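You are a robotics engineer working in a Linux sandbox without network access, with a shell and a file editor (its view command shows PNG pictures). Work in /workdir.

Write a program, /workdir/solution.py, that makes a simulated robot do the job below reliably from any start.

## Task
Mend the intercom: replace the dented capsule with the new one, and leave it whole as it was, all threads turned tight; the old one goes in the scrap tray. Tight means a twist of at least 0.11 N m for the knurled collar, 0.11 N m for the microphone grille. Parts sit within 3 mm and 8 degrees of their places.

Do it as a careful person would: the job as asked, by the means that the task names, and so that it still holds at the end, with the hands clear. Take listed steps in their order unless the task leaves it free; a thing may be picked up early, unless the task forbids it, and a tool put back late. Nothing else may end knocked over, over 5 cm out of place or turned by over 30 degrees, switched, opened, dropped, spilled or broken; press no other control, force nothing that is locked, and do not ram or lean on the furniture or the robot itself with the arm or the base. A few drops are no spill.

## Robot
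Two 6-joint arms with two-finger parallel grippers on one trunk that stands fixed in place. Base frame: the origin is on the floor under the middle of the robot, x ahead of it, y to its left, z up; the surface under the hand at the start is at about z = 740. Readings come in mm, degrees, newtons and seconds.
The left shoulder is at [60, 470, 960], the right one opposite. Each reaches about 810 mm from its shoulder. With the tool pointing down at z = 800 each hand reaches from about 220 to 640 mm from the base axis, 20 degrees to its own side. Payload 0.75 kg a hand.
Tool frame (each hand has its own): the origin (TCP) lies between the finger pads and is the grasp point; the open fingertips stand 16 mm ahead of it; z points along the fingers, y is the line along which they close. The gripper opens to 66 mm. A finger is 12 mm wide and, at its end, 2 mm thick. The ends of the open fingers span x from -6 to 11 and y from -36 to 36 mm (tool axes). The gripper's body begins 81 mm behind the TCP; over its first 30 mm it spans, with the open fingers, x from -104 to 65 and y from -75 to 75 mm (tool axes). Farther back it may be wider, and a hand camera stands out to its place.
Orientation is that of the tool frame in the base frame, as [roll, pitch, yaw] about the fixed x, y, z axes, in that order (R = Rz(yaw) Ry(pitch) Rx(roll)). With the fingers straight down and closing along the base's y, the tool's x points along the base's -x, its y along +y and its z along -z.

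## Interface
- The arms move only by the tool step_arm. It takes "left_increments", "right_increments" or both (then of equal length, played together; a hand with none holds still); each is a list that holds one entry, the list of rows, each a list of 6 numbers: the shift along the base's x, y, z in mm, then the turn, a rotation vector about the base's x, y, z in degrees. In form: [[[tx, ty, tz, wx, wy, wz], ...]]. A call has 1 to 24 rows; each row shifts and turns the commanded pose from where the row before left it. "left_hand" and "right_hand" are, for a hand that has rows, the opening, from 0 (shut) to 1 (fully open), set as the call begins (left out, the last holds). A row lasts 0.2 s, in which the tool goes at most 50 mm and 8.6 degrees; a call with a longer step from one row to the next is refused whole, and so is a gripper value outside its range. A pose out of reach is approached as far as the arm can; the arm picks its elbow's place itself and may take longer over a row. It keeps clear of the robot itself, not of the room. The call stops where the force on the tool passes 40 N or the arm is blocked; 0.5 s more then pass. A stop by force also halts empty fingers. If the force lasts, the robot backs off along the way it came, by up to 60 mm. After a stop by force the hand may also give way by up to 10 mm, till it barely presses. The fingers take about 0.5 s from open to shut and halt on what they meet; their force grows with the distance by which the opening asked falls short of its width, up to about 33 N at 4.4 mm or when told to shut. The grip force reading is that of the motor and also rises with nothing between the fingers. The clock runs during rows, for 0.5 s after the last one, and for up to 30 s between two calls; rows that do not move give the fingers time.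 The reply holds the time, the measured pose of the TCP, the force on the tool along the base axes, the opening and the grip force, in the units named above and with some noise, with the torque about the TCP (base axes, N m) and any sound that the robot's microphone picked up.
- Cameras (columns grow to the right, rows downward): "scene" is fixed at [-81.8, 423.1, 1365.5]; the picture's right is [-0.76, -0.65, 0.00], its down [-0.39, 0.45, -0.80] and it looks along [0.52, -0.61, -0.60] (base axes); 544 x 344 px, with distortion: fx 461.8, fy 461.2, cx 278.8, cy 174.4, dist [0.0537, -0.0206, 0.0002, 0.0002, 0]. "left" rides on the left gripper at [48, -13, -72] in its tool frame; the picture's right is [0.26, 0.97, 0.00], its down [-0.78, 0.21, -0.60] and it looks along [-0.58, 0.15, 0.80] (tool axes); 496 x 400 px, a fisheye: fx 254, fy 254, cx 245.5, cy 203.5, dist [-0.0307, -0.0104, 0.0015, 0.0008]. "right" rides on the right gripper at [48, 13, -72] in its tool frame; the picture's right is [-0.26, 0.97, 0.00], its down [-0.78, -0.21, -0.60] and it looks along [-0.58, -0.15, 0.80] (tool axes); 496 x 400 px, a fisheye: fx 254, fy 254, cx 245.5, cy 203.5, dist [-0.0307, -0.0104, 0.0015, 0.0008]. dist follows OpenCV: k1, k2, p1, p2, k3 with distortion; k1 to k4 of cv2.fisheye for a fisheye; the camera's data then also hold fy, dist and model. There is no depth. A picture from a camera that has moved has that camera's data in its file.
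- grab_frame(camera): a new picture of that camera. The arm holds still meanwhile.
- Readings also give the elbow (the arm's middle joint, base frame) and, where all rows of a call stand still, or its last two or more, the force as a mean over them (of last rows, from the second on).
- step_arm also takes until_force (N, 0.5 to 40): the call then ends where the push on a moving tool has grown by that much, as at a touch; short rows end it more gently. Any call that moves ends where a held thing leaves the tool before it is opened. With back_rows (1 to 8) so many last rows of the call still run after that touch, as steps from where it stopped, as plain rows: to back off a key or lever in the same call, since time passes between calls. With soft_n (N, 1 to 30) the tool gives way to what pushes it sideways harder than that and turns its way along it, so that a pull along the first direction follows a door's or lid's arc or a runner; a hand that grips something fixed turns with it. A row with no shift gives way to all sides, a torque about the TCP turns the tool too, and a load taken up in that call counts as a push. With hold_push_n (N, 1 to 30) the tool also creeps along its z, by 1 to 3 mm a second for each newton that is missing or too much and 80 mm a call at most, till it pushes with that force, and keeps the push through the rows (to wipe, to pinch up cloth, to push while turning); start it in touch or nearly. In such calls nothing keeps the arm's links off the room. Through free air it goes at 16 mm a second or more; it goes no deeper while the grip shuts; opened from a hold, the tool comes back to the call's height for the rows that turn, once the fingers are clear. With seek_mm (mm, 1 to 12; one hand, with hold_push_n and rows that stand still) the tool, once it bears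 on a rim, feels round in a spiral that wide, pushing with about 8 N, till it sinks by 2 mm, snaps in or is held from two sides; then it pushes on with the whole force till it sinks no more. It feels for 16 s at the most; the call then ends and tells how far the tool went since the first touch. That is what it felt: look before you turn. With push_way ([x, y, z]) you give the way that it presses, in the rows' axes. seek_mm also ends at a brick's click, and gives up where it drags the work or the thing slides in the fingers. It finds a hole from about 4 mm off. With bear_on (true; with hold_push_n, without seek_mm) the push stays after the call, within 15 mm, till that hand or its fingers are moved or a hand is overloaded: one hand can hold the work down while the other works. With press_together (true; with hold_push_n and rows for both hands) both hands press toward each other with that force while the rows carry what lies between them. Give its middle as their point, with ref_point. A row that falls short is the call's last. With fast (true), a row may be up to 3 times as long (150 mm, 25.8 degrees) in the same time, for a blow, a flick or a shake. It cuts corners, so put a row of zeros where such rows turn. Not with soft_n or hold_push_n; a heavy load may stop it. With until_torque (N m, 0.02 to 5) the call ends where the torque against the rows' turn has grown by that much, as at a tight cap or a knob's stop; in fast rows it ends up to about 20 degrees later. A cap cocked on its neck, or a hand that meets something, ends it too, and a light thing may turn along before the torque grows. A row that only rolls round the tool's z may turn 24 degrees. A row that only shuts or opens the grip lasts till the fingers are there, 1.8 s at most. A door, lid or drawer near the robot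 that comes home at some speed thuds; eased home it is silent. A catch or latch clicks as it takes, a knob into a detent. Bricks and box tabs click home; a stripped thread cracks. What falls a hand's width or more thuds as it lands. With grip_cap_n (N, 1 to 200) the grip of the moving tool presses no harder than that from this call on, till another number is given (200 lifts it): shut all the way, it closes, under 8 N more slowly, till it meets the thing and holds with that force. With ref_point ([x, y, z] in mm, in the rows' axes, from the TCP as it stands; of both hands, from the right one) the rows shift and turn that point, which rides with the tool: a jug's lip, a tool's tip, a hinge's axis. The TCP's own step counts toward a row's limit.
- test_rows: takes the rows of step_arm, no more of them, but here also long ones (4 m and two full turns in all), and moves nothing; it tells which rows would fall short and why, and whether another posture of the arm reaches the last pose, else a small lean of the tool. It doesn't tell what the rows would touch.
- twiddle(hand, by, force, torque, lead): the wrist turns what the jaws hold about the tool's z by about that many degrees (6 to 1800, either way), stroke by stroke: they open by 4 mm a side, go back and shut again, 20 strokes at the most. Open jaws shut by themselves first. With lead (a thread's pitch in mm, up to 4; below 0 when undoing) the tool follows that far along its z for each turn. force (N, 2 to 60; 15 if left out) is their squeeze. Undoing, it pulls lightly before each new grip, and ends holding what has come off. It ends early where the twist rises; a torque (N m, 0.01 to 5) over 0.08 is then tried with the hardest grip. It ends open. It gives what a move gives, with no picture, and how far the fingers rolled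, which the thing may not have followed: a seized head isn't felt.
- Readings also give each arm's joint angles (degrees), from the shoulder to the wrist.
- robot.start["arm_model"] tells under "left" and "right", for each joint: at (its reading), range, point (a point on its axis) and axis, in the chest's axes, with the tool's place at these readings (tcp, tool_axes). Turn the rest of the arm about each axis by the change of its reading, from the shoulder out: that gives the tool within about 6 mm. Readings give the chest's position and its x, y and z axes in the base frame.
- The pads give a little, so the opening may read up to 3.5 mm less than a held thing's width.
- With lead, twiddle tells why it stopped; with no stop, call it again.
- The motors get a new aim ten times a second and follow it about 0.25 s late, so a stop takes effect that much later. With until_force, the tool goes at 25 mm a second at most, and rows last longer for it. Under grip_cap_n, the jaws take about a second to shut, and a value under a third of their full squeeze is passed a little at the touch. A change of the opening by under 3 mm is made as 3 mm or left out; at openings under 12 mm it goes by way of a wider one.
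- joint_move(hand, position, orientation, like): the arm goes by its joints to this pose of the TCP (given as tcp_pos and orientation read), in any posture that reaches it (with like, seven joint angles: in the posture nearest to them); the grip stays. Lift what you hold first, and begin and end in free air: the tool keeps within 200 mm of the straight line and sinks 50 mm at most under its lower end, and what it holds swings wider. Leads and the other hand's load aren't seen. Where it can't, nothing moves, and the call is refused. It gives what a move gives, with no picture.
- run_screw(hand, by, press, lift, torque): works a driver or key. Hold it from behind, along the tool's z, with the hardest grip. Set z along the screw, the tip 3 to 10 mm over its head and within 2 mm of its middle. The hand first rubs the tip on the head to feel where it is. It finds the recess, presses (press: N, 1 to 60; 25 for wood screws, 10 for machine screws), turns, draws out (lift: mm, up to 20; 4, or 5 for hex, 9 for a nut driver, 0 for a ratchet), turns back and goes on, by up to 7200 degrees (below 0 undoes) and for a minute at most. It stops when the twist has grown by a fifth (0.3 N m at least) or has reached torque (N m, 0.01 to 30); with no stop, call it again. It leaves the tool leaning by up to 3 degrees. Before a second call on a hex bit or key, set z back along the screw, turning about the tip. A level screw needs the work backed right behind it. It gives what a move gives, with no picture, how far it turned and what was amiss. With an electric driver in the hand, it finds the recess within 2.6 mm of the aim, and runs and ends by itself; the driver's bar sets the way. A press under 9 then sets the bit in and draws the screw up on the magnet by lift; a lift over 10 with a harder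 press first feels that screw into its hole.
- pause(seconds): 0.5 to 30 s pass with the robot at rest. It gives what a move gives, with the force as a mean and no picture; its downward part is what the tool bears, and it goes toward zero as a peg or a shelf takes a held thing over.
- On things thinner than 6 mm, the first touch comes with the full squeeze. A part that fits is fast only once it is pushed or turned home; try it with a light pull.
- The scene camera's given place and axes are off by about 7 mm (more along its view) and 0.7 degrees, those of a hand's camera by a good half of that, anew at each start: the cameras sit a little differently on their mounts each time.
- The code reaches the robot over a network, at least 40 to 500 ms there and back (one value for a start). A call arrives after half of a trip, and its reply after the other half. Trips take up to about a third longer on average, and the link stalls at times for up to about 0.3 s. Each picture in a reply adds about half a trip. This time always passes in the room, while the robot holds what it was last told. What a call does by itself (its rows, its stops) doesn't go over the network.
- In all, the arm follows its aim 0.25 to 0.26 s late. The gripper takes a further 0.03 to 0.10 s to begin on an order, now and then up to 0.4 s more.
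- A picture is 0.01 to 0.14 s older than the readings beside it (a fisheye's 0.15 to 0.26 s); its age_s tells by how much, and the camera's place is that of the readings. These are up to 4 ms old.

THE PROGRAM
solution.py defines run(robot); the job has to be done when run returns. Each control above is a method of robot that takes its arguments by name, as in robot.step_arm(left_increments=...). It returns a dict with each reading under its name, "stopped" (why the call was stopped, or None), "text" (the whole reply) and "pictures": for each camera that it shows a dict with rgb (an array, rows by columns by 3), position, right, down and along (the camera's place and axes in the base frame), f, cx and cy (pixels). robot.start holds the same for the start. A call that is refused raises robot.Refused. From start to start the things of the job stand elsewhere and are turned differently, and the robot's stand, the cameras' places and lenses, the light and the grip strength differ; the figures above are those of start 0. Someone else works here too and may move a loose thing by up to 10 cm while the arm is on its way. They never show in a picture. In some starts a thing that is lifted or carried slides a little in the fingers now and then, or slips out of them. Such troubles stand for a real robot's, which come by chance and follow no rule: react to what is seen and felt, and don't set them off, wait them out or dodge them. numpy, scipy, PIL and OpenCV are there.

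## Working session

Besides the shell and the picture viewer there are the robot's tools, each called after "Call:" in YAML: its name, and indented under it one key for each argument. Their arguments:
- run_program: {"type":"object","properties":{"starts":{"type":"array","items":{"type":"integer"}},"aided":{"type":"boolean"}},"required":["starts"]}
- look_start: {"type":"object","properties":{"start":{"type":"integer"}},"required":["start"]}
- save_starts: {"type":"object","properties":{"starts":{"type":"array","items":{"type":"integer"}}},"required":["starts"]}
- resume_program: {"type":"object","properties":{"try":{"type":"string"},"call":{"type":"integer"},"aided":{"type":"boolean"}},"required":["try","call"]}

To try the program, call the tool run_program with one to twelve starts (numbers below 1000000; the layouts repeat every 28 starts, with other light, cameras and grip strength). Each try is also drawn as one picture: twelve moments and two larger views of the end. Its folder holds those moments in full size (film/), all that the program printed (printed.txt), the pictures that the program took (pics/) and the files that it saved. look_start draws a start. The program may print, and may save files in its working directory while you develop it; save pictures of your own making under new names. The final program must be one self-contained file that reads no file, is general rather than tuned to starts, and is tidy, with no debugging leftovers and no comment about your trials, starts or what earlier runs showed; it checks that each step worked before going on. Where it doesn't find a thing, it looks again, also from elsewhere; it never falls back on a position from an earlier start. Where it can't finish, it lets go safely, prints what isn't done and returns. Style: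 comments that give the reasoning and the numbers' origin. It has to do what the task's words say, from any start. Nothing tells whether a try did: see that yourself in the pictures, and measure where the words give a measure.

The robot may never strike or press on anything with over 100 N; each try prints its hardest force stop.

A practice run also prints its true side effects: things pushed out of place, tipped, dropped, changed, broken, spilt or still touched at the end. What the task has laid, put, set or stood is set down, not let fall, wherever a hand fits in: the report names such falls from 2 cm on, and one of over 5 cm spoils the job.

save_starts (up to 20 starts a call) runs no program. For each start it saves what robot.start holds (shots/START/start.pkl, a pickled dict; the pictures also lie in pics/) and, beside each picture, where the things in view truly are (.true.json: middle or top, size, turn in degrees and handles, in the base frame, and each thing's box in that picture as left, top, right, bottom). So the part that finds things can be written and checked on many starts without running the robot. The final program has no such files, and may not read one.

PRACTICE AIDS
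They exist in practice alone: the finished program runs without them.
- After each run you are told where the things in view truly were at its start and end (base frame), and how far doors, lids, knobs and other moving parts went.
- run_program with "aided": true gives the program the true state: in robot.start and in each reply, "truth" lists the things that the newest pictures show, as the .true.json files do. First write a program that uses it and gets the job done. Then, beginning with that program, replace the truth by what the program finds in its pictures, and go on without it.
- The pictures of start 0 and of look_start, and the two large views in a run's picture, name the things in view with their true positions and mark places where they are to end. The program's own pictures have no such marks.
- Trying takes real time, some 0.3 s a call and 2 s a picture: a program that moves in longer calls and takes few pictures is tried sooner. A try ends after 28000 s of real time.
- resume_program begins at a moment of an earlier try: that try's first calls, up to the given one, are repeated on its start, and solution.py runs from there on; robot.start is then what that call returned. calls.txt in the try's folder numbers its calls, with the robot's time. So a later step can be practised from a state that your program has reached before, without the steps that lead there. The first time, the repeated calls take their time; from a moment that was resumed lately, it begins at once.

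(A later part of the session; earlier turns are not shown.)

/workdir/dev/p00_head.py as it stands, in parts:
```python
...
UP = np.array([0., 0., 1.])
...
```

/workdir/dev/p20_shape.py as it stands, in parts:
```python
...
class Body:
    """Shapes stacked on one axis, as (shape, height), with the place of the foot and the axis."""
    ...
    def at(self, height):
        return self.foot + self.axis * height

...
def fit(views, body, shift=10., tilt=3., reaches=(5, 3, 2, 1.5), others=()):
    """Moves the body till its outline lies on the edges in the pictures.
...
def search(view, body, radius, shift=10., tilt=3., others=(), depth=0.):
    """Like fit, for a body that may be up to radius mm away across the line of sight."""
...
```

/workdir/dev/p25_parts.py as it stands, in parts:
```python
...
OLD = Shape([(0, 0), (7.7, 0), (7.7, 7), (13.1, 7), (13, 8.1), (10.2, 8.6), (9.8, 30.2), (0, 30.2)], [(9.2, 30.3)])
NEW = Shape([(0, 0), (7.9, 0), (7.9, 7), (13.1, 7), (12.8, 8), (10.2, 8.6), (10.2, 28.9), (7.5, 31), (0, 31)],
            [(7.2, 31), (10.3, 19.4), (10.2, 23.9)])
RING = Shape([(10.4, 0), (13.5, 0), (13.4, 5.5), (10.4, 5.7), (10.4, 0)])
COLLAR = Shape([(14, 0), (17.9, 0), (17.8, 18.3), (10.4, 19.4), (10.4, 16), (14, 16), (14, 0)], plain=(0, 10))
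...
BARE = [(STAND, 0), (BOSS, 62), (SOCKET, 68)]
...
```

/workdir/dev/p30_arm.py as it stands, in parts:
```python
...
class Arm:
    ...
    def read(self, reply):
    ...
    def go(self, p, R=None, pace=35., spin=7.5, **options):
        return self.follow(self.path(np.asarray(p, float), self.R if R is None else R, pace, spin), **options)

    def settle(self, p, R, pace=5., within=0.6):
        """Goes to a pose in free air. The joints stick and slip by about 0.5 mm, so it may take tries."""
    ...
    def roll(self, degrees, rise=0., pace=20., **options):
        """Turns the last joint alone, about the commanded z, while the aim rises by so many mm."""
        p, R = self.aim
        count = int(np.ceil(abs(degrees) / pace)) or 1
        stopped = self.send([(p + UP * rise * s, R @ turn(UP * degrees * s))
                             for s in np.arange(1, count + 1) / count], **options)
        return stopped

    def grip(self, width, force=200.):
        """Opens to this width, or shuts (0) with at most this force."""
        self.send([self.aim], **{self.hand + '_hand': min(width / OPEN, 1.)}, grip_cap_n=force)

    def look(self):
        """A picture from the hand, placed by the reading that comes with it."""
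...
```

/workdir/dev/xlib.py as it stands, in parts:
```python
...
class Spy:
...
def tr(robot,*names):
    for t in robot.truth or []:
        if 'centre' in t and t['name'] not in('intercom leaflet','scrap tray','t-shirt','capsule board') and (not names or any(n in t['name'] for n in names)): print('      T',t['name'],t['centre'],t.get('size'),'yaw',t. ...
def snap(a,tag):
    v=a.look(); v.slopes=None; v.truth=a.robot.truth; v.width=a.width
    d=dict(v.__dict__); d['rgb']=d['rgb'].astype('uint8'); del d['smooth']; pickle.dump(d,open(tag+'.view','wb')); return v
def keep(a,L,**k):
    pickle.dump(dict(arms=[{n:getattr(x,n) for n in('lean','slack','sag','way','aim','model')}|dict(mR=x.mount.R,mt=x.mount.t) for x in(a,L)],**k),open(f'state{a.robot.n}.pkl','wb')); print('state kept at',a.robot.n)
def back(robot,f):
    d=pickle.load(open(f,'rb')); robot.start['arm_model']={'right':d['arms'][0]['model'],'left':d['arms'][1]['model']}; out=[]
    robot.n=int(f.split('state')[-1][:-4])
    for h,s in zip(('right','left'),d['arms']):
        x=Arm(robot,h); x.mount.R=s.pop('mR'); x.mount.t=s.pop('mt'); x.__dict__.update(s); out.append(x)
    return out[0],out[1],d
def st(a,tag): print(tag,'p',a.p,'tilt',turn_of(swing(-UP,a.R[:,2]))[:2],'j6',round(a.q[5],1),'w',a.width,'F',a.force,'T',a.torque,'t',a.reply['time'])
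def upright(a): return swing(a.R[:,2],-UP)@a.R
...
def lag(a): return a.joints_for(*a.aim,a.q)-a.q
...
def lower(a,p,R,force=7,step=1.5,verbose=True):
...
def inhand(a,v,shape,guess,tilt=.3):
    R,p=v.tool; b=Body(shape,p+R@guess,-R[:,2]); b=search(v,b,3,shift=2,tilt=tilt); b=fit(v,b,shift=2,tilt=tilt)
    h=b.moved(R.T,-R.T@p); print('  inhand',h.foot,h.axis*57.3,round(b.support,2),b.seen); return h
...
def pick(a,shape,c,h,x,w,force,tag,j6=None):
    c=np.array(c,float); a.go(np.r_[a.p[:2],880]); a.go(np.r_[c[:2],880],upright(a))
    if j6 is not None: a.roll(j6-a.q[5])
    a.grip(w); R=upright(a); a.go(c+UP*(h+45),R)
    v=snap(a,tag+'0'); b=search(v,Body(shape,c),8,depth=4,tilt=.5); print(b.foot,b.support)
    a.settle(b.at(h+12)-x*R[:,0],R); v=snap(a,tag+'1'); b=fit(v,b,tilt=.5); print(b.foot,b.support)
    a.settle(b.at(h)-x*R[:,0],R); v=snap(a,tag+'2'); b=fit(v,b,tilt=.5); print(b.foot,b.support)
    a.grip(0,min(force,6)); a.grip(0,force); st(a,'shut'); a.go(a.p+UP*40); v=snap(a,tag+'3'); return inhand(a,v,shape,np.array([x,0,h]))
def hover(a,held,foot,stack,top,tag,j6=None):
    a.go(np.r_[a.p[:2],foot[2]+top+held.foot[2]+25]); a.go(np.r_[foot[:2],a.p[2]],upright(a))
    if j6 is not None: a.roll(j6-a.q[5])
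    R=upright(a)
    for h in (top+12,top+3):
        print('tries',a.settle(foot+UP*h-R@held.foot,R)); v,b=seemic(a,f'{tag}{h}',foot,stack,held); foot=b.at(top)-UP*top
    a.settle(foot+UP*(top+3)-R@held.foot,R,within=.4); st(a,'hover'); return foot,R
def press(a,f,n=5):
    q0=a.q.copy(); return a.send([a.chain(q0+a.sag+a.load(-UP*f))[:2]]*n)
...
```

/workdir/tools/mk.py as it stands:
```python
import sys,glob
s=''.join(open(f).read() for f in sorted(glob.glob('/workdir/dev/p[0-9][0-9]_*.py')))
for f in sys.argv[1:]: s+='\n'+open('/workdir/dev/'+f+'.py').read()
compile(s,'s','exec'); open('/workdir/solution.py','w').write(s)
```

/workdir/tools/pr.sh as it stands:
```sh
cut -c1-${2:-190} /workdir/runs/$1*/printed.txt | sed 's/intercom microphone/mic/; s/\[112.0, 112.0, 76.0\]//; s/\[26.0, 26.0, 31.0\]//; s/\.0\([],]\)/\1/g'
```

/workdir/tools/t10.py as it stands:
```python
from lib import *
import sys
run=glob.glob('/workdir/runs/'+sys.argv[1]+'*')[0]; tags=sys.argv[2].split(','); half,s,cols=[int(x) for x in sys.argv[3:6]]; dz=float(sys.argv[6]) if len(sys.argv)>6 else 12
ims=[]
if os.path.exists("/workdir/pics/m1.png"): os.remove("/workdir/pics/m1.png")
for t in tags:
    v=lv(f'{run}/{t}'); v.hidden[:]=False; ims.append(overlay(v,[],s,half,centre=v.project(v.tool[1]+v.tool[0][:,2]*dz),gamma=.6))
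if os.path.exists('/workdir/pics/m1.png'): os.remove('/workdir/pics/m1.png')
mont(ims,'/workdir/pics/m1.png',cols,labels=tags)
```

View /workdir/pics/m1.png

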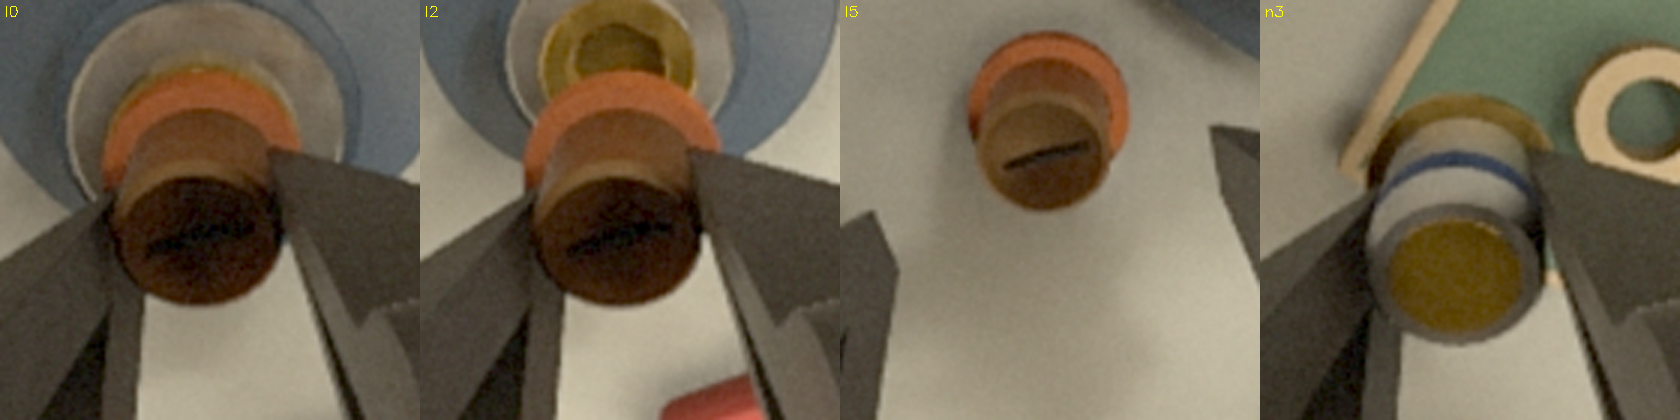

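```bash
cd /workdir
cat > dev/x11.py <<'E'
def run(robot):
    robot=Spy(robot); a,L,d=back(robot,'/workdir/runs/036_start0/state319.pkl'); foot=d['foot']
    c=np.array([430,-57,739.]); stack=[(OLD,0),(RING,9)]; x=4; h=26.5
    a.go(np.r_[a.p[:2],880]); a.go(np.r_[c[:2],880],upright(a)); a.grip(42); R=upright(a); a.go(c+UP*(h+45),R)
    v=snap(a,'r0'); b=search(v,Body(stack,c),8,depth=4,tilt=.5); print(b.foot,b.support)
    a.settle(b.at(h+12)-x*R[:,0],R); v=snap(a,'r1'); b=fit(v,b,tilt=.5); print(b.foot,b.support)
    a.settle(b.at(h)-x*R[:,0],R); v=snap(a,'r2'); b=fit(v,b,tilt=.5); print(b.foot,b.support)
    a.grip(0,3); st(a,'shut'); snap(a,'r3'); tr(robot,'ring','dent')
    a.go(a.p+UP*30,pace=3); v=snap(a,'r4'); st(a,'up'); tr(robot,'ring','dent'); a.go(a.p+UP*30); v=snap(a,'r5'); held=inhand(a,v,RING,np.array([x,0,17.5]),2)
    foot,R=hover(a,held,foot,BARE+[(NEW,69)],100,'b'); v=snap(a,'c0'); tr(robot,'ring','inter')
    print(lower(a,foot+UP*76-R@held.foot,R,step=2.,force=2.5)); v=snap(a,f'c1'); tr(robot,'ring')
    a.grip(40); snap(a,'c2'); tr(robot,'ring'); a.go(a.p+UP*40); snap(a,'c3'); tr(robot,'ring','inter'); keep(a,L,foot=foot)
    held=pick(a,COLLAR,[365,-150,739],20,2,50,200,'k',j6=-150)
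    foot,R=hover(a,held,foot,BARE+[(NEW,69),(RING,78)],100,'h',j6=-160); print(lower(a,foot+UP*66-R@held.foot,R,step=3,force=3))
    snap(a,'k5'); tr(robot,'coll','inter'); keep(a,L,foot=foot,held=held.foot)
E
python3 tools/mk.py xlib x11
```

```text
(no output)
```

Call:
resume_program:
  try: "036_start0"
  call: 319
  aided: true

```text
start 0: the program ran to its end; ended at 643 s after 104 calls; force stops 0; side effects: wj collar is still touched; picture: runs/037_start0/film.png
truly, at the start (base frame, mm): intercom microphone middle [346.0, -49.0, 778.0], turned -62.0 degrees; new capsule middle [436.0, -285.0, 763.0], turned -135.0 degrees; microphone grille middle [346.0, -49.0, 831.0], turned -62.0 degrees; scrap tray top [438.0, 122.0, 744.0], turned -115.0 degrees; capsule board middle [421.0, -257.0, 748.0], turned -81.0 degrees; scrap tray middle [438.0, 122.0, 751.0], turned -115.0 degrees; intercom leaflet middle [638.0, -56.0, 873.0], turned -92.0 degrees
truly, at the end (base frame, mm): intercom microphone middle [346.0, -49.0, 778.0], turned -61.0 degrees; shock ring middle [346.0, -49.0, 821.0], turned -52.0 degrees; pop filter middle [235.0, -107.0, 751.0], turned -116.0 degrees; new capsule middle [346.0, -49.0, 825.0], turned -136.0 degrees; knurled collar middle [346.0, -49.0, 820.0], turned 179.0 degrees; microphone grille middle [300.0, -189.0, 768.0], turned -118.0 degrees; dented capsule middle [427.0, -57.0, 755.0], turned -52.0 degrees; scrap tray top [438.0, 122.0, 744.0], turned -115.0 degrees; scrap tray middle [438.0, 122.0, 751.0], turned -115.0 degrees; capsule board middle [421.0, -257.0, 748.0], turned -81.0 degrees; intercom leaflet middle [638.0, -56.0, 873.0], turned -92.0 degrees
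[26.0, 26.0, 6.0] yaw -52.0 tilt 0 [818.0, 824.0]
      T shock ring [346.0, -49.0, 821.0] [26.0, 26.0, 6.0] yaw -52.0 tilt 0 [818.0, 824.0]
      T intercom microphone [346.0, -49.0, 778.0] [112.0, 112.0, 76.0] yaw -61.0 tilt 0 [740.0, 816.0]
      T shock ring [346.0, -49.0, 821.0] [26.0, 26.0, 6.0] yaw -52.0 tilt 0 [818.0, 824.0]
state kept at 376
[ 364.07 -149.52  738.07] 0.5793103448275863
[ 364.5 -150.1  739.3] 0.6197916666666666
[ 364.88 -150.31  739.63] 0.6666666666666666
shut p [ 363.1 -150.   760.1] tilt [ 0.12 -0.08] j6 -150.6 w 35.0 F [-0.07  0.07 -0.07] T [-0.21  0.1   0.05] t 612.0
  inhand [ 1.09 -0.06 20.34] [  0.14   0.12 -57.3 ] 0.76 166
tries 0
  mic [346.44 -52.68 814.17] [ 0.34 -0.28 57.3 ] 0.83 434
tries 0
  mic [346.38 -53.01 814.53] [ 0.15 -0.47 57.3 ] 0.85 430
hover p [345.9 -54.2 862. ] tilt [-0.12 -0.11] j6 -158.9 w 35.0 F [ 1.4  1.2 -1.7] T [-0.01 -0.07  0.  ] t 629.6
   low z 859.0 miss [-0.77 -0.43  1.1 ] F [1.1 1.9 2.5] N 1.0 lag [-0.04  1.01  0.22  0.18 -0.29 -0.23]
   low z 856.0 miss [-0.57 -0.23  1.2 ] F [0.5 1.3 2.2] N 1.1 lag [-0.05  0.97  0.32  0.18 -0.35 -0.23]
   low z 853.0 miss [-0.87 -0.53  0.9 ] F [1.3 0.3 2.4] N 0.8 lag [-0.06  1.03  0.15  0.18 -0.24 -0.24]
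   low z 850.0 miss [-0.37 -0.13  0.7 ] F [0.2 0.2 2.9] N 0.6 lag [-0.04  0.89  0.35  0.18 -0.31 -0.22]
   low z 847.0 miss [-0.87 -0.43  0.1 ] F [1.  1.1 2.5] N 0.1 lag [-0.06  0.95  0.13  0.18 -0.14 -0.24]
   low z 844.0 miss [-0.57 -0.53  0.9 ] F [0.5 0.5 1.9] N 0.8 lag [-0.03  1.    0.21  0.18 -0.27 -0.21]
   low z 841.0 miss [-0.27 -0.23  0.9 ] F [1.6 1.  2.3] N 0.8 lag [-0.02  0.92  0.35  0.18 -0.33 -0.2 ]
   low z 838.0 miss [-0.47 -0.33  1.2 ] F [0.6 1.6 2.5] N 1.1 lag [-0.02  1.13  0.02  0.15  0.   -0.19]
   low z 835.0 miss [-0.27 -0.13  1.  ] F [1.6 1.4 2.3] N 0.9 lag [-0.02  1.06  0.11  0.15 -0.01 -0.19]
   low z 832.0 miss [-0.27 -0.03  1.4 ] F [1.1 3.  1. ] N 1.3 lag [-0.03  1.08  0.16  0.16 -0.08 -0.2 ]
   low z 829.0 miss [-0.57 -0.43  1.3 ] F [0.2 1.4 1.5] N 1.2 lag [-0.01  1.11  0.09  0.12 -0.13 -0.17]
   low z 826.0 miss [-0.37  0.17  3.  ] F [1.2 0.9 9. ] N 2.7 lag [-0.03  1.29  0.1   0.09 -0.11 -0.17]
   low z 824.9 miss [-0.37  0.17  4.13] F [-0.5  0.4 10.1] N 3.7 lag [-0.03  1.39  0.16  0.09 -0.26 -0.17]
4.1258623937320635
      T intercom microphone [346.0, -49.0, 778.0] [112.0, 112.0, 76.0] yaw -61.0 tilt 0 [740.0, 816.0]
      T knurled collar [346.0, -49.0, 820.0] [35.0, 35.0, 19.0] yaw 179.0 tilt 0 [810.0, 830.0]
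state kept at 423
```

```bash
cd /workdir; tools/pr.sh 037 110 | head -70; python3 tools/t10.py 037 r2,r3,r5,c0,c1,c3,h103,k5 70 3 4 18
```

```text
[429.65 -59.1  738.58] 0.7513812154696132
[430.24 -59.44 738.38] 0.7245762711864406
[430.27 -59.83 738.63] 0.7164179104477612
shut p [431.9 -56.1 763.9] tilt [0.   0.03] j6 -7.4 w 26.5 F [-0.05 -0.03 -0.49] T [-0.18  0.11  0.  ] t 540.3
      T shock ring [428, -56, 752] [26, 26, 6] yaw -52.0 tilt 0 [749, 755]
      T dented capsule [428, -57, 756]  yaw -52.0 tilt 0 [740, 771]
up p [432.3 -56.5 792.8] tilt [-0.06 -0.05] j6 -7.6 w 26.5 F [-1.8 -3.  -1.8] T [ 0.15 -0.07 -0.03] t 544.3
      T shock ring [428, -57, 781] [26, 26, 6] yaw -52.0 tilt 0 [778, 784]
      T dented capsule [427, -57, 755]  yaw -52.0 tilt 0 [740, 771]
  inhand [ 4.7  -0.14 16.45] [ -0.65   0.28 -57.3 ] 0.98 129
tries 1
  mic [347.51 -52.   814.52] [ 0.31  0.08 57.3 ] 0.8 560
tries 5
  mic [347.36 -52.34 814.39] [ 0.25 -0.2  57.3 ] 0.79 559
hover p [350.  -48.9 857.3] tilt [-0.1   0.22] j6 -0.2 w 26.5 F [ 1.7  1.4 -1.3] T [ 0.01 -0.06  0.04] t 565.0
      T mic [346, -49, 778]  yaw -61.0 tilt 0 [740, 816]
      T shock ring [346, -50, 846] [26, 26, 6] yaw -52.0 tilt 0 [843, 849]
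   low z 855.3 miss [ 0.22 -0.79 -0.9 ] F [2.3 2.2 1.8] N -0.8 lag [ 0.06  0.94 -0.05 -0.07  0.22  0.19]
   low z 853.3 miss [ 0.52 -0.29  0.6 ] F [0.2 0.9 3. ] N 0.5 lag [ 0.06  1.07  0.01 -0.07  0.23  0.19]
   low z 851.3 miss [-0.18 -0.19  0.7 ] F [0.  0.1 2.5] N 0.6 lag [-0.01  1.07  0.03 -0.07  0.11  0.12]
   low z 849.3 miss [0.32 0.21 1.1 ] F [1.4 1.7 2.5] N 1.0 lag [ 0.01  1.05  0.15 -0.07  0.11  0.14]
   low z 847.3 miss [0.12 0.21 1.8 ] F [0.9 0.  3.1] N 1.6 lag [-0.01  1.13  0.15 -0.07  0.03  0.12]
   low z 845.3 miss [0.32 0.31 0.9 ] F [0.1 0.  2.2] N 0.8 lag [-0.    1.02  0.17 -0.07  0.13  0.13]
   low z 843.3 miss [-0.38 -0.19  0.6 ] F [0.7 2.3 2.1] N 0.5 lag [-0.03  1.16 -0.15 -0.07  0.3   0.1 ]
   low z 841.3 miss [-0.18 -0.09  1.1 ] F [1.5 1.2 2.6] N 1.0 lag [-0.02  1.16 -0.05 -0.07  0.2   0.11]
   low z 839.3 miss [-0.08 -0.29  0.9 ] F [0.2 0.5 2.7] N 0.8 lag [ 0.    1.16 -0.1  -0.07  0.25  0.13]
   low z 837.3 miss [-0.38 -0.59 -0.2 ] F [1.1 3.2 3.3] N -0.2 lag [-0.05  1.15 -0.31  0.04  0.47  0.05]
   low z 835.3 miss [-0.48 -0.39  0.  ] F [ 0.3 -0.4  2.3] N 0.0 lag [-0.07  1.15 -0.26  0.04  0.42  0.03]
   low z 833.3 miss [-0.28 -0.39 -0.6 ] F [-0.9 -1.4  2.3] N -0.5 lag [-0.05  1.01 -0.12  0.04  0.33  0.04]
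   low z 831.3 miss [-0.18 -0.29  0.9 ] F [-2.  -3.3  5.1] N 0.8 lag [-0.05  1.11  0.    0.04  0.1   0.04]
   low z 830.8 miss [-0.28 -0.39  1.46] F [0.1 1.4 7. ] N 1.3 lag [-0.05  1.18 -0.02  0.04  0.05  0.03]
1.4618477185418897
      T shock ring [346, -49, 821] [26, 26, 6] yaw -52.0 tilt 0 [818, 824]
      T shock ring [346, -49, 821] [26, 26, 6] yaw -52.0 tilt 0 [818, 824]
      T mic [346, -49, 778]  yaw -61.0 tilt 0 [740, 816]
      T shock ring [346, -49, 821] [26, 26, 6] yaw -52.0 tilt 0 [818, 824]
state kept at 376
[ 364.07 -149.52  738.07] 0.5793103448275863
[ 364.5 -150.1  739.3] 0.6197916666666666
[ 364.88 -150.31  739.63] 0.6666666666666666
shut p [ 363.1 -150.   760.1] tilt [ 0.12 -0.08] j6 -150.6 w 35.0 F [-0.07  0.07 -0.07] T [-0.21  0.1   0.05] 
  inhand [ 1.09 -0.06 20.34] [  0.14   0.12 -57.3 ] 0.76 166
tries 0
  mic [346.44 -52.68 814.17] [ 0.34 -0.28 57.3 ] 0.83 434
tries 0
  mic [346.38 -53.01 814.53] [ 0.15 -0.47 57.3 ] 0.85 430
hover p [345.9 -54.2 862. ] tilt [-0.12 -0.11] j6 -158.9 w 35.0 F [ 1.4  1.2 -1.7] T [-0.01 -0.07  0.  ] t 629
   low z 859.0 miss [-0.77 -0.43  1.1 ] F [1.1 1.9 2.5] N 1.0 lag [-0.04  1.01  0.22  0.18 -0.29 -0.23]
   low z 856.0 miss [-0.57 -0.23  1.2 ] F [0.5 1.3 2.2] N 1.1 lag [-0.05  0.97  0.32  0.18 -0.35 -0.23]
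   low z 853.0 miss [-0.87 -0.53  0.9 ] F [1.3 0.3 2.4] N 0.8 lag [-0.06  1.03  0.15  0.18 -0.24 -0.24]
   low z 850.0 miss [-0.37 -0.13  0.7 ] F [0.2 0.2 2.9] N 0.6 lag [-0.04  0.89  0.35  0.18 -0.31 -0.22]
   low z 847.0 miss [-0.87 -0.43  0.1 ] F [1.  1.1 2.5] N 0.1 lag [-0.06  0.95  0.13  0.18 -0.14 -0.24]
   low z 844.0 miss [-0.57 -0.53  0.9 ] F [0.5 0.5 1.9] N 0.8 lag [-0.03  1.    0.21  0.18 -0.27 -0.21]
   low z 841.0 miss [-0.27 -0.23  0.9 ] F [1.6 1.  2.3] N 0.8 lag [-0.02  0.92  0.35  0.18 -0.33 -0.2 ]
   low z 838.0 miss [-0.47 -0.33  1.2 ] F [0.6 1.6 2.5] N 1.1 lag [-0.02  1.13  0.02  0.15  0.   -0.19]
   low z 835.0 miss [-0.27 -0.13  1.  ] F [1.6 1.4 2.3] N 0.9 lag [-0.02  1.06  0.11  0.15 -0.01 -0.19]
   low z 832.0 miss [-0.27 -0.03  1.4 ] F [1.1 3.  1. ] N 1.3 lag [-0.03  1.08  0.16  0.16 -0.08 -0.2 ]
   low z 829.0 miss [-0.57 -0.43  1.3 ] F [0.2 1.4 1.5] N 1.2 lag [-0.01  1.11  0.09  0.12 -0.13 -0.17]
   low z 826.0 miss [-0.37  0.17  3.  ] F [1.2 0.9 9. ] N 2.7 lag [-0.03  1.29  0.1   0.09 -0.11 -0.17]
   low z 824.9 miss [-0.37  0.17  4.13] F [-0.5  0.4 10.1] N 3.7 lag [-0.03  1.39  0.16  0.09 -0.26 -0.17]
4.1258623937320635
      T mic [346, -49, 778]  yaw -61.0 tilt 0 [740, 816]
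      T knurled collar [346, -49, 820] [35, 35, 19] yaw 179.0 tilt 0 [810, 830]
state kept at 423
```

View /workdir/pics/m1.png

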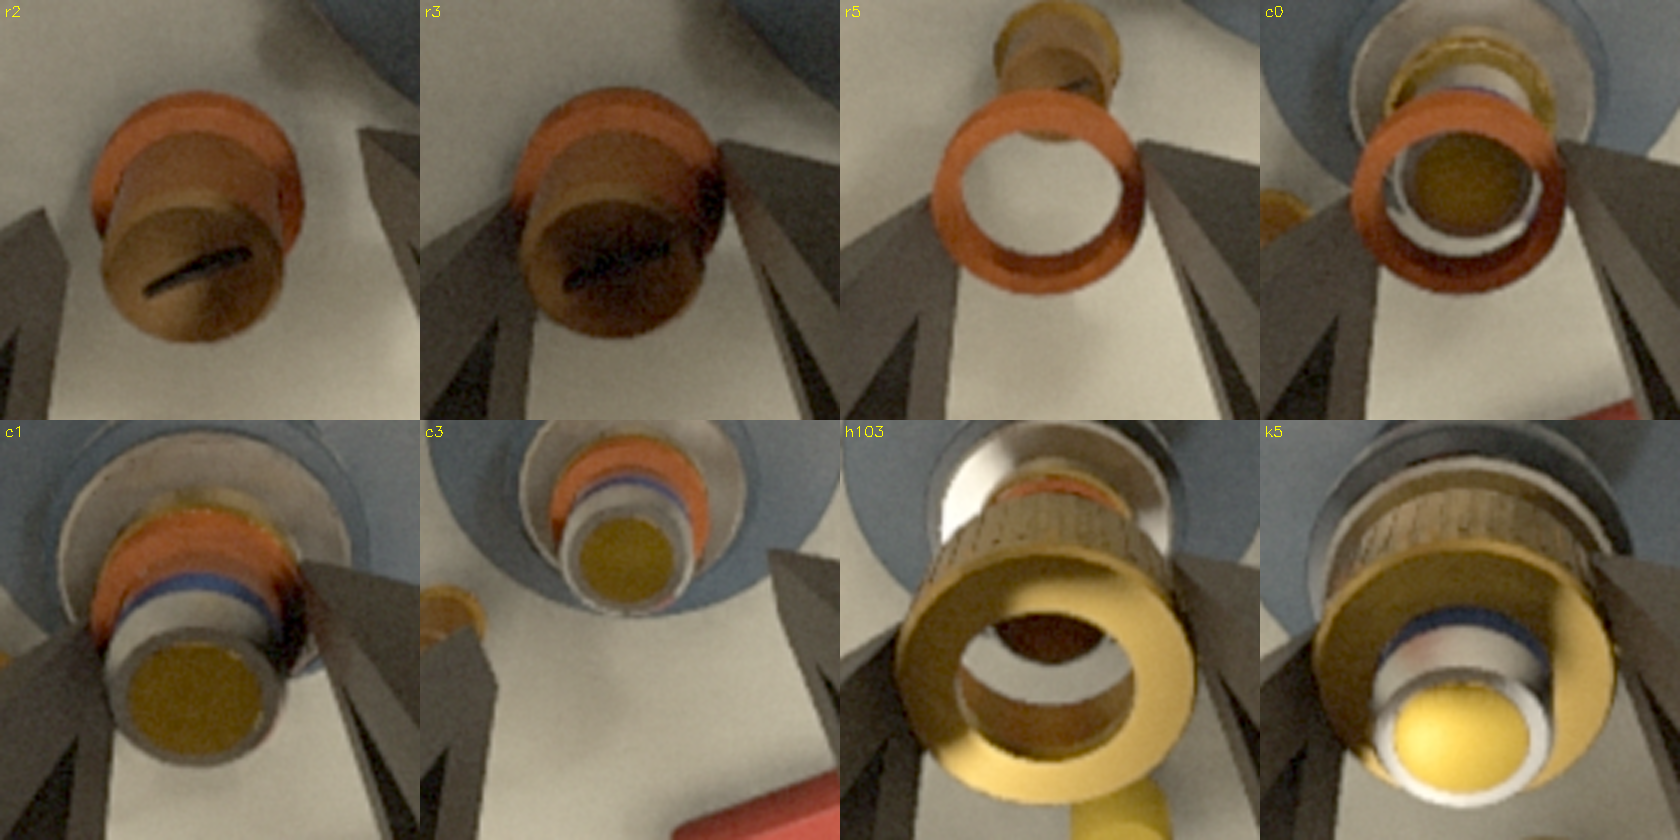

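```bash
cd /workdir
cat > dev/x12.py <<'E'
def run(robot):
    robot=Spy(robot); a,L,d=back(robot,'/workdir/runs/037_start0/state423.pkl'); foot=d['foot']
    press(a,4); st(a,'press')
    for k in range(3):
        while a.q[5]<150:
            a.roll(20,rise=-.06); print(k,'j6',round(a.q[5],1),'p',a.p,'F',a.force,'Tz',a.torque[2],'lag6',round(lag(a)[5],2))
            if abs(a.torque[2])>.08: break
        snap(a,f't{k}'); tr(robot,'coll','inter')
        if abs(a.torque[2])>.08: break
        press(a,0); a.grip(45); a.roll(-160-a.q[5]); a.grip(0); press(a,4)
    keep(a,L,foot=foot)
    for k in range(12):
        a.roll(4); snap(a,'u'); print(k,'j6',round(a.q[5],1),'p',a.p,'F',a.force,'Tz',a.torque[2],'lag6',round(lag(a)[5],2)); tr(robot,'coll','inter')
E
python3 tools/mk.py xlib x12
```

```text
(no output)
```

Call:
resume_program:
  try: "037_start0"
  call: 423
  aided: true

```text
start 0: the program ran to its end; ended at 665 s after 34 calls; force stops 0; side effects: wj collar is still touched; picture: runs/038_start0/film.png
truly, at the start (base frame, mm): intercom microphone middle [346.0, -49.0, 778.0], turned -62.0 degrees; new capsule middle [436.0, -285.0, 763.0], turned -135.0 degrees; microphone grille middle [346.0, -49.0, 831.0], turned -62.0 degrees; scrap tray top [438.0, 122.0, 744.0], turned -115.0 degrees; capsule board middle [421.0, -257.0, 748.0], turned -81.0 degrees; scrap tray middle [438.0, 122.0, 751.0], turned -115.0 degrees; intercom leaflet middle [638.0, -56.0, 873.0], turned -92.0 degrees
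truly, at the end (base frame, mm): intercom microphone middle [344.0, -49.0, 778.0], turned -59.0 degrees; shock ring middle [343.0, -49.0, 821.0], turned -50.0 degrees; pop filter middle [235.0, -107.0, 751.0], turned -116.0 degrees; new capsule middle [344.0, -49.0, 825.0], turned -134.0 degrees; knurled collar middle [344.0, -49.0, 819.0], turned -24.0 degrees; microphone grille middle [300.0, -189.0, 768.0], turned -118.0 degrees; dented capsule middle [427.0, -57.0, 755.0], turned -52.0 degrees; scrap tray top [438.0, 122.0, 744.0], turned -115.0 degrees; scrap tray middle [438.0, 122.0, 751.0], turned -115.0 degrees; capsule board middle [421.0, -257.0, 748.0], turned -81.0 degrees; intercom leaflet middle [638.0, -56.0, 873.0], turned -92.0 degrees
.0 tilt 0 [740.0, 816.0]
      T knurled collar [344.0, -49.0, 819.0] [35.0, 35.0, 19.0] yaw 11.0 tilt 0 [810.0, 829.0]
3 j6 16.3 p [345.7 -51.6 828.3] F [2.8 5.  5.8] Tz 0.0 lag6 0.18
      T intercom microphone [344.0, -49.0, 778.0] [112.0, 112.0, 76.0] yaw -59.0 tilt 0 [740.0, 816.0]
      T knurled collar [344.0, -49.0, 819.0] [35.0, 35.0, 19.0] yaw 7.0 tilt 0 [810.0, 829.0]
4 j6 20.3 p [345.8 -51.7 828.3] F [3.  5.5 5.5] Tz 0.02 lag6 0.11
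      T intercom microphone [344.0, -49.0, 778.0] [112.0, 112.0, 76.0] yaw -59.0 tilt 0 [740.0, 816.0]
      T knurled collar [344.0, -49.0, 819.0] [35.0, 35.0, 19.0] yaw 3.0 tilt 0 [810.0, 829.0]
5 j6 24.5 p [345.8 -51.9 828.1] F [3.8 5.5 4.7] Tz 0.02 lag6 -0.06
      T intercom microphone [344.0, -49.0, 778.0] [112.0, 112.0, 76.0] yaw -59.0 tilt 0 [740.0, 816.0]
      T knurled collar [344.0, -49.0, 819.0] [35.0, 35.0, 19.0] yaw -1.0 tilt 0 [810.0, 829.0]
6 j6 28.2 p [345.9 -52.1 828. ] F [2.6 6.  6.4] Tz 0.05 lag6 0.22
      T intercom microphone [344.0, -49.0, 778.0] [112.0, 112.0, 76.0] yaw -59.0 tilt 0 [740.0, 816.0]
      T knurled collar [344.0, -49.0, 819.0] [35.0, 35.0, 19.0] yaw -5.0 tilt 0 [810.0, 829.0]
7 j6 31.9 p [345.9 -52.2 828. ] F [3.  5.2 7.2] Tz 0.06 lag6 0.56
      T intercom microphone [344.0, -49.0, 778.0] [112.0, 112.0, 76.0] yaw -59.0 tilt 0 [740.0, 816.0]
      T knurled collar [344.0, -49.0, 819.0] [35.0, 35.0, 19.0] yaw -8.0 tilt 0 [810.0, 829.0]
8 j6 36.2 p [345.9 -52.3 828. ] F [3.2 5.4 4.4] Tz 0.05 lag6 0.21
      T intercom microphone [344.0, -49.0, 778.0] [112.0, 112.0, 76.0] yaw -59.0 tilt 0 [740.0, 816.0]
      T knurled collar [344.0, -49.0, 819.0] [35.0, 35.0, 19.0] yaw -13.0 tilt 0 [810.0, 829.0]
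9 j6 40.3 p [346.  -52.4 828. ] F [3.4 4.4 3.8] Tz 0.03 lag6 0.15
      T intercom microphone [344.0, -49.0, 778.0] [112.0, 112.0, 76.0] yaw -59.0 tilt 0 [740.0, 816.0]
      T knurled collar [344.0, -49.0, 819.0] [35.0, 35.0, 19.0] yaw -17.0 tilt 0 [810.0, 829.0]
10 j6 44.2 p [346.1 -52.4 828.1] F [3.7 6.6 6.4] Tz 0.01 lag6 0.25
      T intercom microphone [344.0, -49.0, 778.0] [112.0, 112.0, 76.0] yaw -59.0 tilt 0 [740.0, 816.0]
      T knurled collar [344.0, -49.0, 819.0] [35.0, 35.0, 19.0] yaw -21.0 tilt 0 [810.0, 829.0]
11 j6 48.2 p [346.1 -52.5 828. ] F [1.9 3.9 3.9] Tz 0.07 lag6 0.25
      T intercom microphone [344.0, -49.0, 778.0] [112.0, 112.0, 76.0] yaw -59.0 tilt 0 [740.0, 816.0]
      T knurled collar [344.0, -49.0, 819.0] [35.0, 35.0, 19.0] yaw -24.0 tilt 0 [810.0, 829.0]
```

```bash
cd /workdir; tools/pr.sh 038 110 | head -100
```

```text
press p [345.5 -54.  829.2] tilt [ 0.3  -0.19] j6 -158.9 w 34.4 F [ 3.5   4.92 11.07] T [-0.17  0.18  0.  ] t 
0 j6 -139.5 p [345.2 -53.5 829.2] F [2.2 3.3 6.5] Tz -0.01 lag6 -0.04
0 j6 -119.2 p [345.  -52.7 828.9] F [4.2 5.7 9.4] Tz 0.01 lag6 -0.29
0 j6 -99.8 p [344.8 -52.2 828.7] F [3.  6.3 5.5] Tz 0.07 lag6 0.25
0 j6 -79.8 p [344.1 -51.5 828.6] F [2.  3.2 4.5] Tz 0.02 lag6 0.29
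0 j6 -59.6 p [344.5 -51.1 828.6] F [2.3 4.  3.4] Tz 0.08 lag6 0.09
0 j6 -39.8 p [344.3 -50.8 828.7] F [2.7 5.5 3.3] Tz 0.05 lag6 0.24
0 j6 -19.8 p [345.  -51.  828.6] F [5.8 8.9 6.6] Tz 0.07 lag6 0.32
0 j6 0.2 p [345.5 -51.2 828.4] F [4.1 6.8 7.7] Tz 0.1 lag6 0.25
      T mic [344, -49, 778]  yaw -59.0 tilt 0 [740, 816]
      T knurled collar [344, -49, 819] [35, 35, 19] yaw 23.0 tilt 0 [810, 829]
state kept at 433
0 j6 4.1 p [345.5 -51.3 828.4] F [4.2 6.6 5.6] Tz 0.07 lag6 0.35
      T mic [344, -49, 778]  yaw -59.0 tilt 0 [740, 816]
      T knurled collar [344, -49, 819] [35, 35, 19] yaw 19.0 tilt 0 [810, 829]
1 j6 8.4 p [345.6 -51.4 828.4] F [2.9 5.6 5.2] Tz 0.1 lag6 0.05
      T mic [344, -49, 778]  yaw -59.0 tilt 0 [740, 816]
      T knurled collar [344, -49, 819] [35, 35, 19] yaw 15.0 tilt 0 [810, 829]
2 j6 12.1 p [345.7 -51.5 828.3] F [3.5 4.2 6.6] Tz 0.05 lag6 0.37
      T mic [344, -49, 778]  yaw -59.0 tilt 0 [740, 816]
      T knurled collar [344, -49, 819] [35, 35, 19] yaw 11.0 tilt 0 [810, 829]
3 j6 16.3 p [345.7 -51.6 828.3] F [2.8 5.  5.8] Tz 0.0 lag6 0.18
      T mic [344, -49, 778]  yaw -59.0 tilt 0 [740, 816]
      T knurled collar [344, -49, 819] [35, 35, 19] yaw 7.0 tilt 0 [810, 829]
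4 j6 20.3 p [345.8 -51.7 828.3] F [3.  5.5 5.5] Tz 0.02 lag6 0.11
      T mic [344, -49, 778]  yaw -59.0 tilt 0 [740, 816]
      T knurled collar [344, -49, 819] [35, 35, 19] yaw 3.0 tilt 0 [810, 829]
5 j6 24.5 p [345.8 -51.9 828.1] F [3.8 5.5 4.7] Tz 0.02 lag6 -0.06
      T mic [344, -49, 778]  yaw -59.0 tilt 0 [740, 816]
      T knurled collar [344, -49, 819] [35, 35, 19] yaw -1.0 tilt 0 [810, 829]
6 j6 28.2 p [345.9 -52.1 828. ] F [2.6 6.  6.4] Tz 0.05 lag6 0.22
      T mic [344, -49, 778]  yaw -59.0 tilt 0 [740, 816]
      T knurled collar [344, -49, 819] [35, 35, 19] yaw -5.0 tilt 0 [810, 829]
7 j6 31.9 p [345.9 -52.2 828. ] F [3.  5.2 7.2] Tz 0.06 lag6 0.56
      T mic [344, -49, 778]  yaw -59.0 tilt 0 [740, 816]
      T knurled collar [344, -49, 819] [35, 35, 19] yaw -8.0 tilt 0 [810, 829]
8 j6 36.2 p [345.9 -52.3 828. ] F [3.2 5.4 4.4] Tz 0.05 lag6 0.21
      T mic [344, -49, 778]  yaw -59.0 tilt 0 [740, 816]
      T knurled collar [344, -49, 819] [35, 35, 19] yaw -13.0 tilt 0 [810, 829]
9 j6 40.3 p [346.  -52.4 828. ] F [3.4 4.4 3.8] Tz 0.03 lag6 0.15
      T mic [344, -49, 778]  yaw -59.0 tilt 0 [740, 816]
      T knurled collar [344, -49, 819] [35, 35, 19] yaw -17.0 tilt 0 [810, 829]
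10 j6 44.2 p [346.1 -52.4 828.1] F [3.7 6.6 6.4] Tz 0.01 lag6 0.25
      T mic [344, -49, 778]  yaw -59.0 tilt 0 [740, 816]
      T knurled collar [344, -49, 819] [35, 35, 19] yaw -21.0 tilt 0 [810, 829]
11 j6 48.2 p [346.1 -52.5 828. ] F [1.9 3.9 3.9] Tz 0.07 lag6 0.25
      T mic [344, -49, 778]  yaw -59.0 tilt 0 [740, 816]
      T knurled collar [344, -49, 819] [35, 35, 19] yaw -24.0 tilt 0 [810, 829]
```

```bash
cd /workdir; cat > dev/x12.py <<'E'
def run(robot):
    robot=Spy(robot); a,L,d=back(robot,'/workdir/runs/038_start0/state433.pkl'); foot=d['foot']
    def pr(k): print(k,'j6',round(a.q[5],1),'p',a.p,'F',a.force,'Tz',a.torque[2],'lag6',round(lag(a)[5],2))
    for k in range(4):
        s=a.roll(160-a.q[5],rise=-.5,pace=10,until_torque=.12); pr(k)
        snap(a,f't{k}'); tr(robot,'coll','inter')
        if s: break
        press(a,0); a.grip(45); a.roll(-160-a.q[5]); a.grip(0); press(a,4)
    keep(a,L,foot=foot); print(a.reply['text'])
    for k in range(10):
        a.roll(2); snap(a,'u'); pr(k); tr(robot,'coll','inter')
E
python3 tools/mk.py xlib x12
```

```text
(no output)
```

Call:
resume_program:
  try: "038_start0"
  call: 433
  aided: true

```text
start 0: the program ran to its end; ended at 698 s after 37 calls; force stops 0; side effects: wj collar is still touched; picture: runs/039_start0/film.png
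truly, at the start (base frame, mm): intercom microphone middle [346.0, -49.0, 778.0], turned -62.0 degrees; new capsule middle [436.0, -285.0, 763.0], turned -135.0 degrees; microphone grille middle [346.0, -49.0, 831.0], turned -62.0 degrees; scrap tray top [438.0, 122.0, 744.0], turned -115.0 degrees; capsule board middle [421.0, -257.0, 748.0], turned -81.0 degrees; scrap tray middle [438.0, 122.0, 751.0], turned -115.0 degrees; intercom leaflet middle [638.0, -56.0, 873.0], turned -92.0 degrees
truly, at the end (base frame, mm): intercom microphone middle [340.0, -51.0, 778.0], turned -60.0 degrees; pop filter middle [235.0, -107.0, 751.0], turned -116.0 degrees; new capsule middle [340.0, -51.0, 825.0], turned -135.0 degrees; knurled collar middle [340.0, -51.0, 818.0], turned -179.0 degrees; microphone grille middle [300.0, -189.0, 768.0], turned -118.0 degrees; dented capsule middle [427.0, -57.0, 755.0], turned -52.0 degrees; scrap tray top [438.0, 122.0, 744.0], turned -115.0 degrees; scrap tray middle [438.0, 122.0, 751.0], turned -115.0 degrees; capsule board middle [421.0, -257.0, 748.0], turned -81.0 degrees; intercom leaflet middle [638.0, -56.0, 873.0], turned -92.0 degrees
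llar [340.0, -50.0, 818.0] [35.0, 35.0, 19.0] yaw -165.0 tilt 0 [808.0, 828.0]
1 j6 -86.1 p [338.9 -52.5 826.1] F [2.7 3.3 1.4] Tz 0.18 lag6 2.24
      T intercom microphone [340.0, -50.0, 778.0] [112.0, 112.0, 76.0] yaw -58.0 tilt 0 [740.0, 816.0]
      T knurled collar [340.0, -50.0, 818.0] [35.0, 35.0, 19.0] yaw -166.0 tilt 0 [808.0, 828.0]
2 j6 -84.4 p [339.  -52.4 826.1] F [4.1 4.3 3.3] Tz 0.16 lag6 2.45
      T intercom microphone [340.0, -50.0, 778.0] [112.0, 112.0, 76.0] yaw -58.0 tilt 0 [740.0, 816.0]
      T knurled collar [340.0, -50.0, 818.0] [35.0, 35.0, 19.0] yaw -168.0 tilt 0 [808.0, 828.0]
3 j6 -82.7 p [338.9 -52.4 826.1] F [-1.3 -1.1  0.1] Tz 0.27 lag6 2.75
      T intercom microphone [340.0, -50.0, 778.0] [112.0, 112.0, 76.0] yaw -58.0 tilt 0 [740.0, 816.0]
      T knurled collar [340.0, -50.0, 818.0] [35.0, 35.0, 19.0] yaw -170.0 tilt 0 [808.0, 828.0]
4 j6 -80.5 p [339.  -52.5 826.1] F [-1.2 -2.7 -0.2] Tz 0.19 lag6 2.58
      T intercom microphone [340.0, -51.0, 778.0] [112.0, 112.0, 76.0] yaw -59.0 tilt 0 [740.0, 816.0]
      T knurled collar [340.0, -51.0, 818.0] [35.0, 35.0, 19.0] yaw -172.0 tilt 0 [808.0, 828.0]
5 j6 -78.8 p [339.  -52.4 826.1] F [-1.3 -2.5 -0.7] Tz 0.28 lag6 2.88
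      T intercom microphone [340.0, -51.0, 778.0] [112.0, 112.0, 76.0] yaw -59.0 tilt 0 [740.0, 816.0]
      T knurled collar [340.0, -51.0, 818.0] [35.0, 35.0, 19.0] yaw -173.0 tilt 0 [808.0, 828.0]
6 j6 -76.8 p [339.1 -52.4 826.1] F [ 0.3 -1.9  0.4] Tz 0.24 lag6 2.89
      T intercom microphone [340.0, -51.0, 778.0] [112.0, 112.0, 76.0] yaw -59.0 tilt 0 [740.0, 816.0]
      T knurled collar [340.0, -51.0, 818.0] [35.0, 35.0, 19.0] yaw -175.0 tilt 0 [808.0, 828.0]
7 j6 -74.9 p [339.1 -52.4 826.1] F [ 0.6 -2.1  1. ] Tz 0.29 lag6 3.0
      T intercom microphone [340.0, -51.0, 778.0] [112.0, 112.0, 76.0] yaw -59.0 tilt 0 [740.0, 816.0]
      T knurled collar [340.0, -51.0, 818.0] [35.0, 35.0, 19.0] yaw -177.0 tilt 0 [808.0, 828.0]
8 j6 -72.4 p [339.1 -52.7 826.1] F [-3.4 -5.   0.3] Tz 0.2 lag6 2.5
      T intercom microphone [340.0, -51.0, 778.0] [112.0, 112.0, 76.0] yaw -60.0 tilt 0 [740.0, 816.0]
      T knurled collar [340.0, -51.0, 818.0] [35.0, 35.0, 19.0] yaw -179.0 tilt 0 [808.0, 828.0]
9 j6 -69.6 p [339.2 -52.4 826.1] F [ 2.5  2.1 -0.2] Tz 0.13 lag6 1.67
      T intercom microphone [340.0, -51.0, 778.0] [112.0, 112.0, 76.0] yaw -60.0 tilt 0 [740.0, 816.0]
      T knurled collar [340.0, -51.0, 818.0] [35.0, 35.0, 19.0] yaw -179.0 tilt 0 [808.0, 828.0]
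```

```bash
cd /workdir; tools/pr.sh 039 210 | head -50
```

```text
0 j6 160.0 p [344.1 -54.1 827.6] F [-0.7 -0.5  6.9] Tz 0.06 lag6 0.22
      T mic [344, -49, 778]  yaw -59.0 tilt 0 [740, 816]
      T knurled collar [344, -49, 819] [35, 35, 19] yaw -136.0 tilt 0 [809, 829]
1 j6 159.6 p [341.2 -54.1 826.3] F [0.8 1.7 9.3] Tz 0.08 lag6 -0.05
      T mic [341, -49, 778]  yaw -57.0 tilt 0 [740, 816]
      T knurled collar [341, -49, 818] [35, 35, 19] yaw -96.0 tilt 0 [808, 828]
   >> 449 step_arm stopped in row 9 (right hand): the torque grew by the amount asked; the commanded pose is now the measured one
2 j6 -87.9 p [339.  -52.5 826.2] F [3.2 2.7 5. ] Tz -0.19 lag6 0.0
      T mic [340, -50, 778]  yaw -58.0 tilt 0 [740, 816]
      T knurled collar [340, -50, 818] [35, 35, 19] yaw -165.0 tilt 0 [808, 828]
state kept at 450
time: 688.0
left_tcp_pos: [249.6, 330.2, 1047.7]
left_orientation: [179.5, -0.8, 180]
left_ft_force: [-0.7, -0.4, 0.2]
left_torque: [-0.01, -0.01, -0.01]
left_gripper_width: 66.0
left_finger_force: 0.1
left_joint angles: [36.4, -22.7, 0, 115.1, 0.1, 88.6, 36.3]
left_elbow: [11.1, 506, 1259.8]
right_tcp_pos: [339, -52.5, 826.2]
right_orientation: [179.7, 0.7, -36.5]
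right_ft_force: [3.2, 2.7, 5]
right_torque: [-0.19, 0.14, -0.19]
right_gripper_width: 35.0
right_finger_force: 33.1
right_joint angles: [56, 38.6, 0, 77.4, 0.8, 64.3, -87.9]
right_elbow: [191, -276.1, 1156.9]
right joints allow a turn about the tool's z of: [260, -80]
chest position: [-0, 0, 960.1]
chest axes: [[1, 0, 0.0001], [0, 1, 0.0001], [-0.0001, -0.0001, 1]]
stopped in row 9 (right hand): the torque grew by the amount asked; the commanded pose is now the measured one
0 j6 -87.9 p [339.  -52.5 826.2] F [3.  3.7 3.2] Tz 0.06 lag6 2.0
      T mic [340, -50, 778]  yaw -58.0 tilt 0 [740, 816]
      T knurled collar [340, -50, 818] [35, 35, 19] yaw -165.0 tilt 0 [808, 828]
1 j6 -86.1 p [338.9 -52.5 826.1] F [2.7 3.3 1.4] Tz 0.18 lag6 2.24
      T mic [340, -50, 778]  yaw -58.0 tilt 0 [740, 816]
      T knurled collar [340, -50, 818] [35, 35, 19] yaw -166.0 tilt 0 [808, 828]
2 j6 -84.4 p [339.  -52.4 826.1] F [4.1 4.3 3.3] Tz 0.16 lag6 2.45
      T mic [340, -50, 778]  yaw -58.0 tilt 0 [740, 816]
      T knurled collar [340, -50, 818] [35, 35, 19] yaw -168.0 tilt 0 [808, 828]
3 j6 -82.7 p [338.9 -52.4 826.1] F [-1.3 -1.1  0.1] Tz 0.27 lag6 2.75
      T mic [340, -50, 778]  yaw -58.0 tilt 0 [740, 816]
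      T knurled collar [340, -50, 818] [35, 35, 19] yaw -170.0 tilt 0 [808, 828]
4 j6 -80.5 p [339.  -52.5 826.1] F [-1.2 -2.7 -0.2] Tz 0.19 lag6 2.58
      T mic [340, -51, 778]  yaw -59.0 tilt 0 [740, 816]
      T knurled collar [340, -51, 818] [35, 35, 19] yaw -172.0 tilt 0 [808, 828]
5 j6 -78.8 p [339.  -52.4 826.1] F [-1.3 -2.5 -0.7] Tz 0.28 lag6 2.88
      T mic [340, -51, 778]  yaw -59.0 tilt 0 [740, 816]
      T knurled collar [340, -51, 818] [35, 35, 19] yaw -173.0 tilt 0 [808, 828]
```

```bash
cd /workdir; cat > dev/x12.py <<'E'
def run(robot):
    robot=Spy(robot); a,L,d=back(robot,'/workdir/runs/039_start0/state450.pkl'); foot=d['foot']
    def yaw():
        a.look(); t={t['name']:t.get('yaw') for t in robot.truth}; return t.get('knurled collar'),t.get('intercom microphone')
    def pr(k):
        T=[];l=[]
        for i in range(6):
            a.read(robot.pause(seconds=.5)); T.append(a.torque[2]); l.append(lag(a)[5])
        print(k,'j6',round(a.q[5],1),'F',a.force,'Tz',np.array(T),round(np.mean(T),3),'lag6',round(np.mean(l),2),yaw())
    pr(0); print(a.reply['text'][-700:])
    for k in range(8): a.roll(3); pr(k)
    for k in range(22): a.roll(-2); pr(k)
    a.grip(45); a.roll(10); pr('free+'); a.roll(10); pr('free+'); a.roll(-10); pr('free-');a.roll(-10); pr('free-')
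E
python3 tools/mk.py xlib x12
```

```text
(no output)
```

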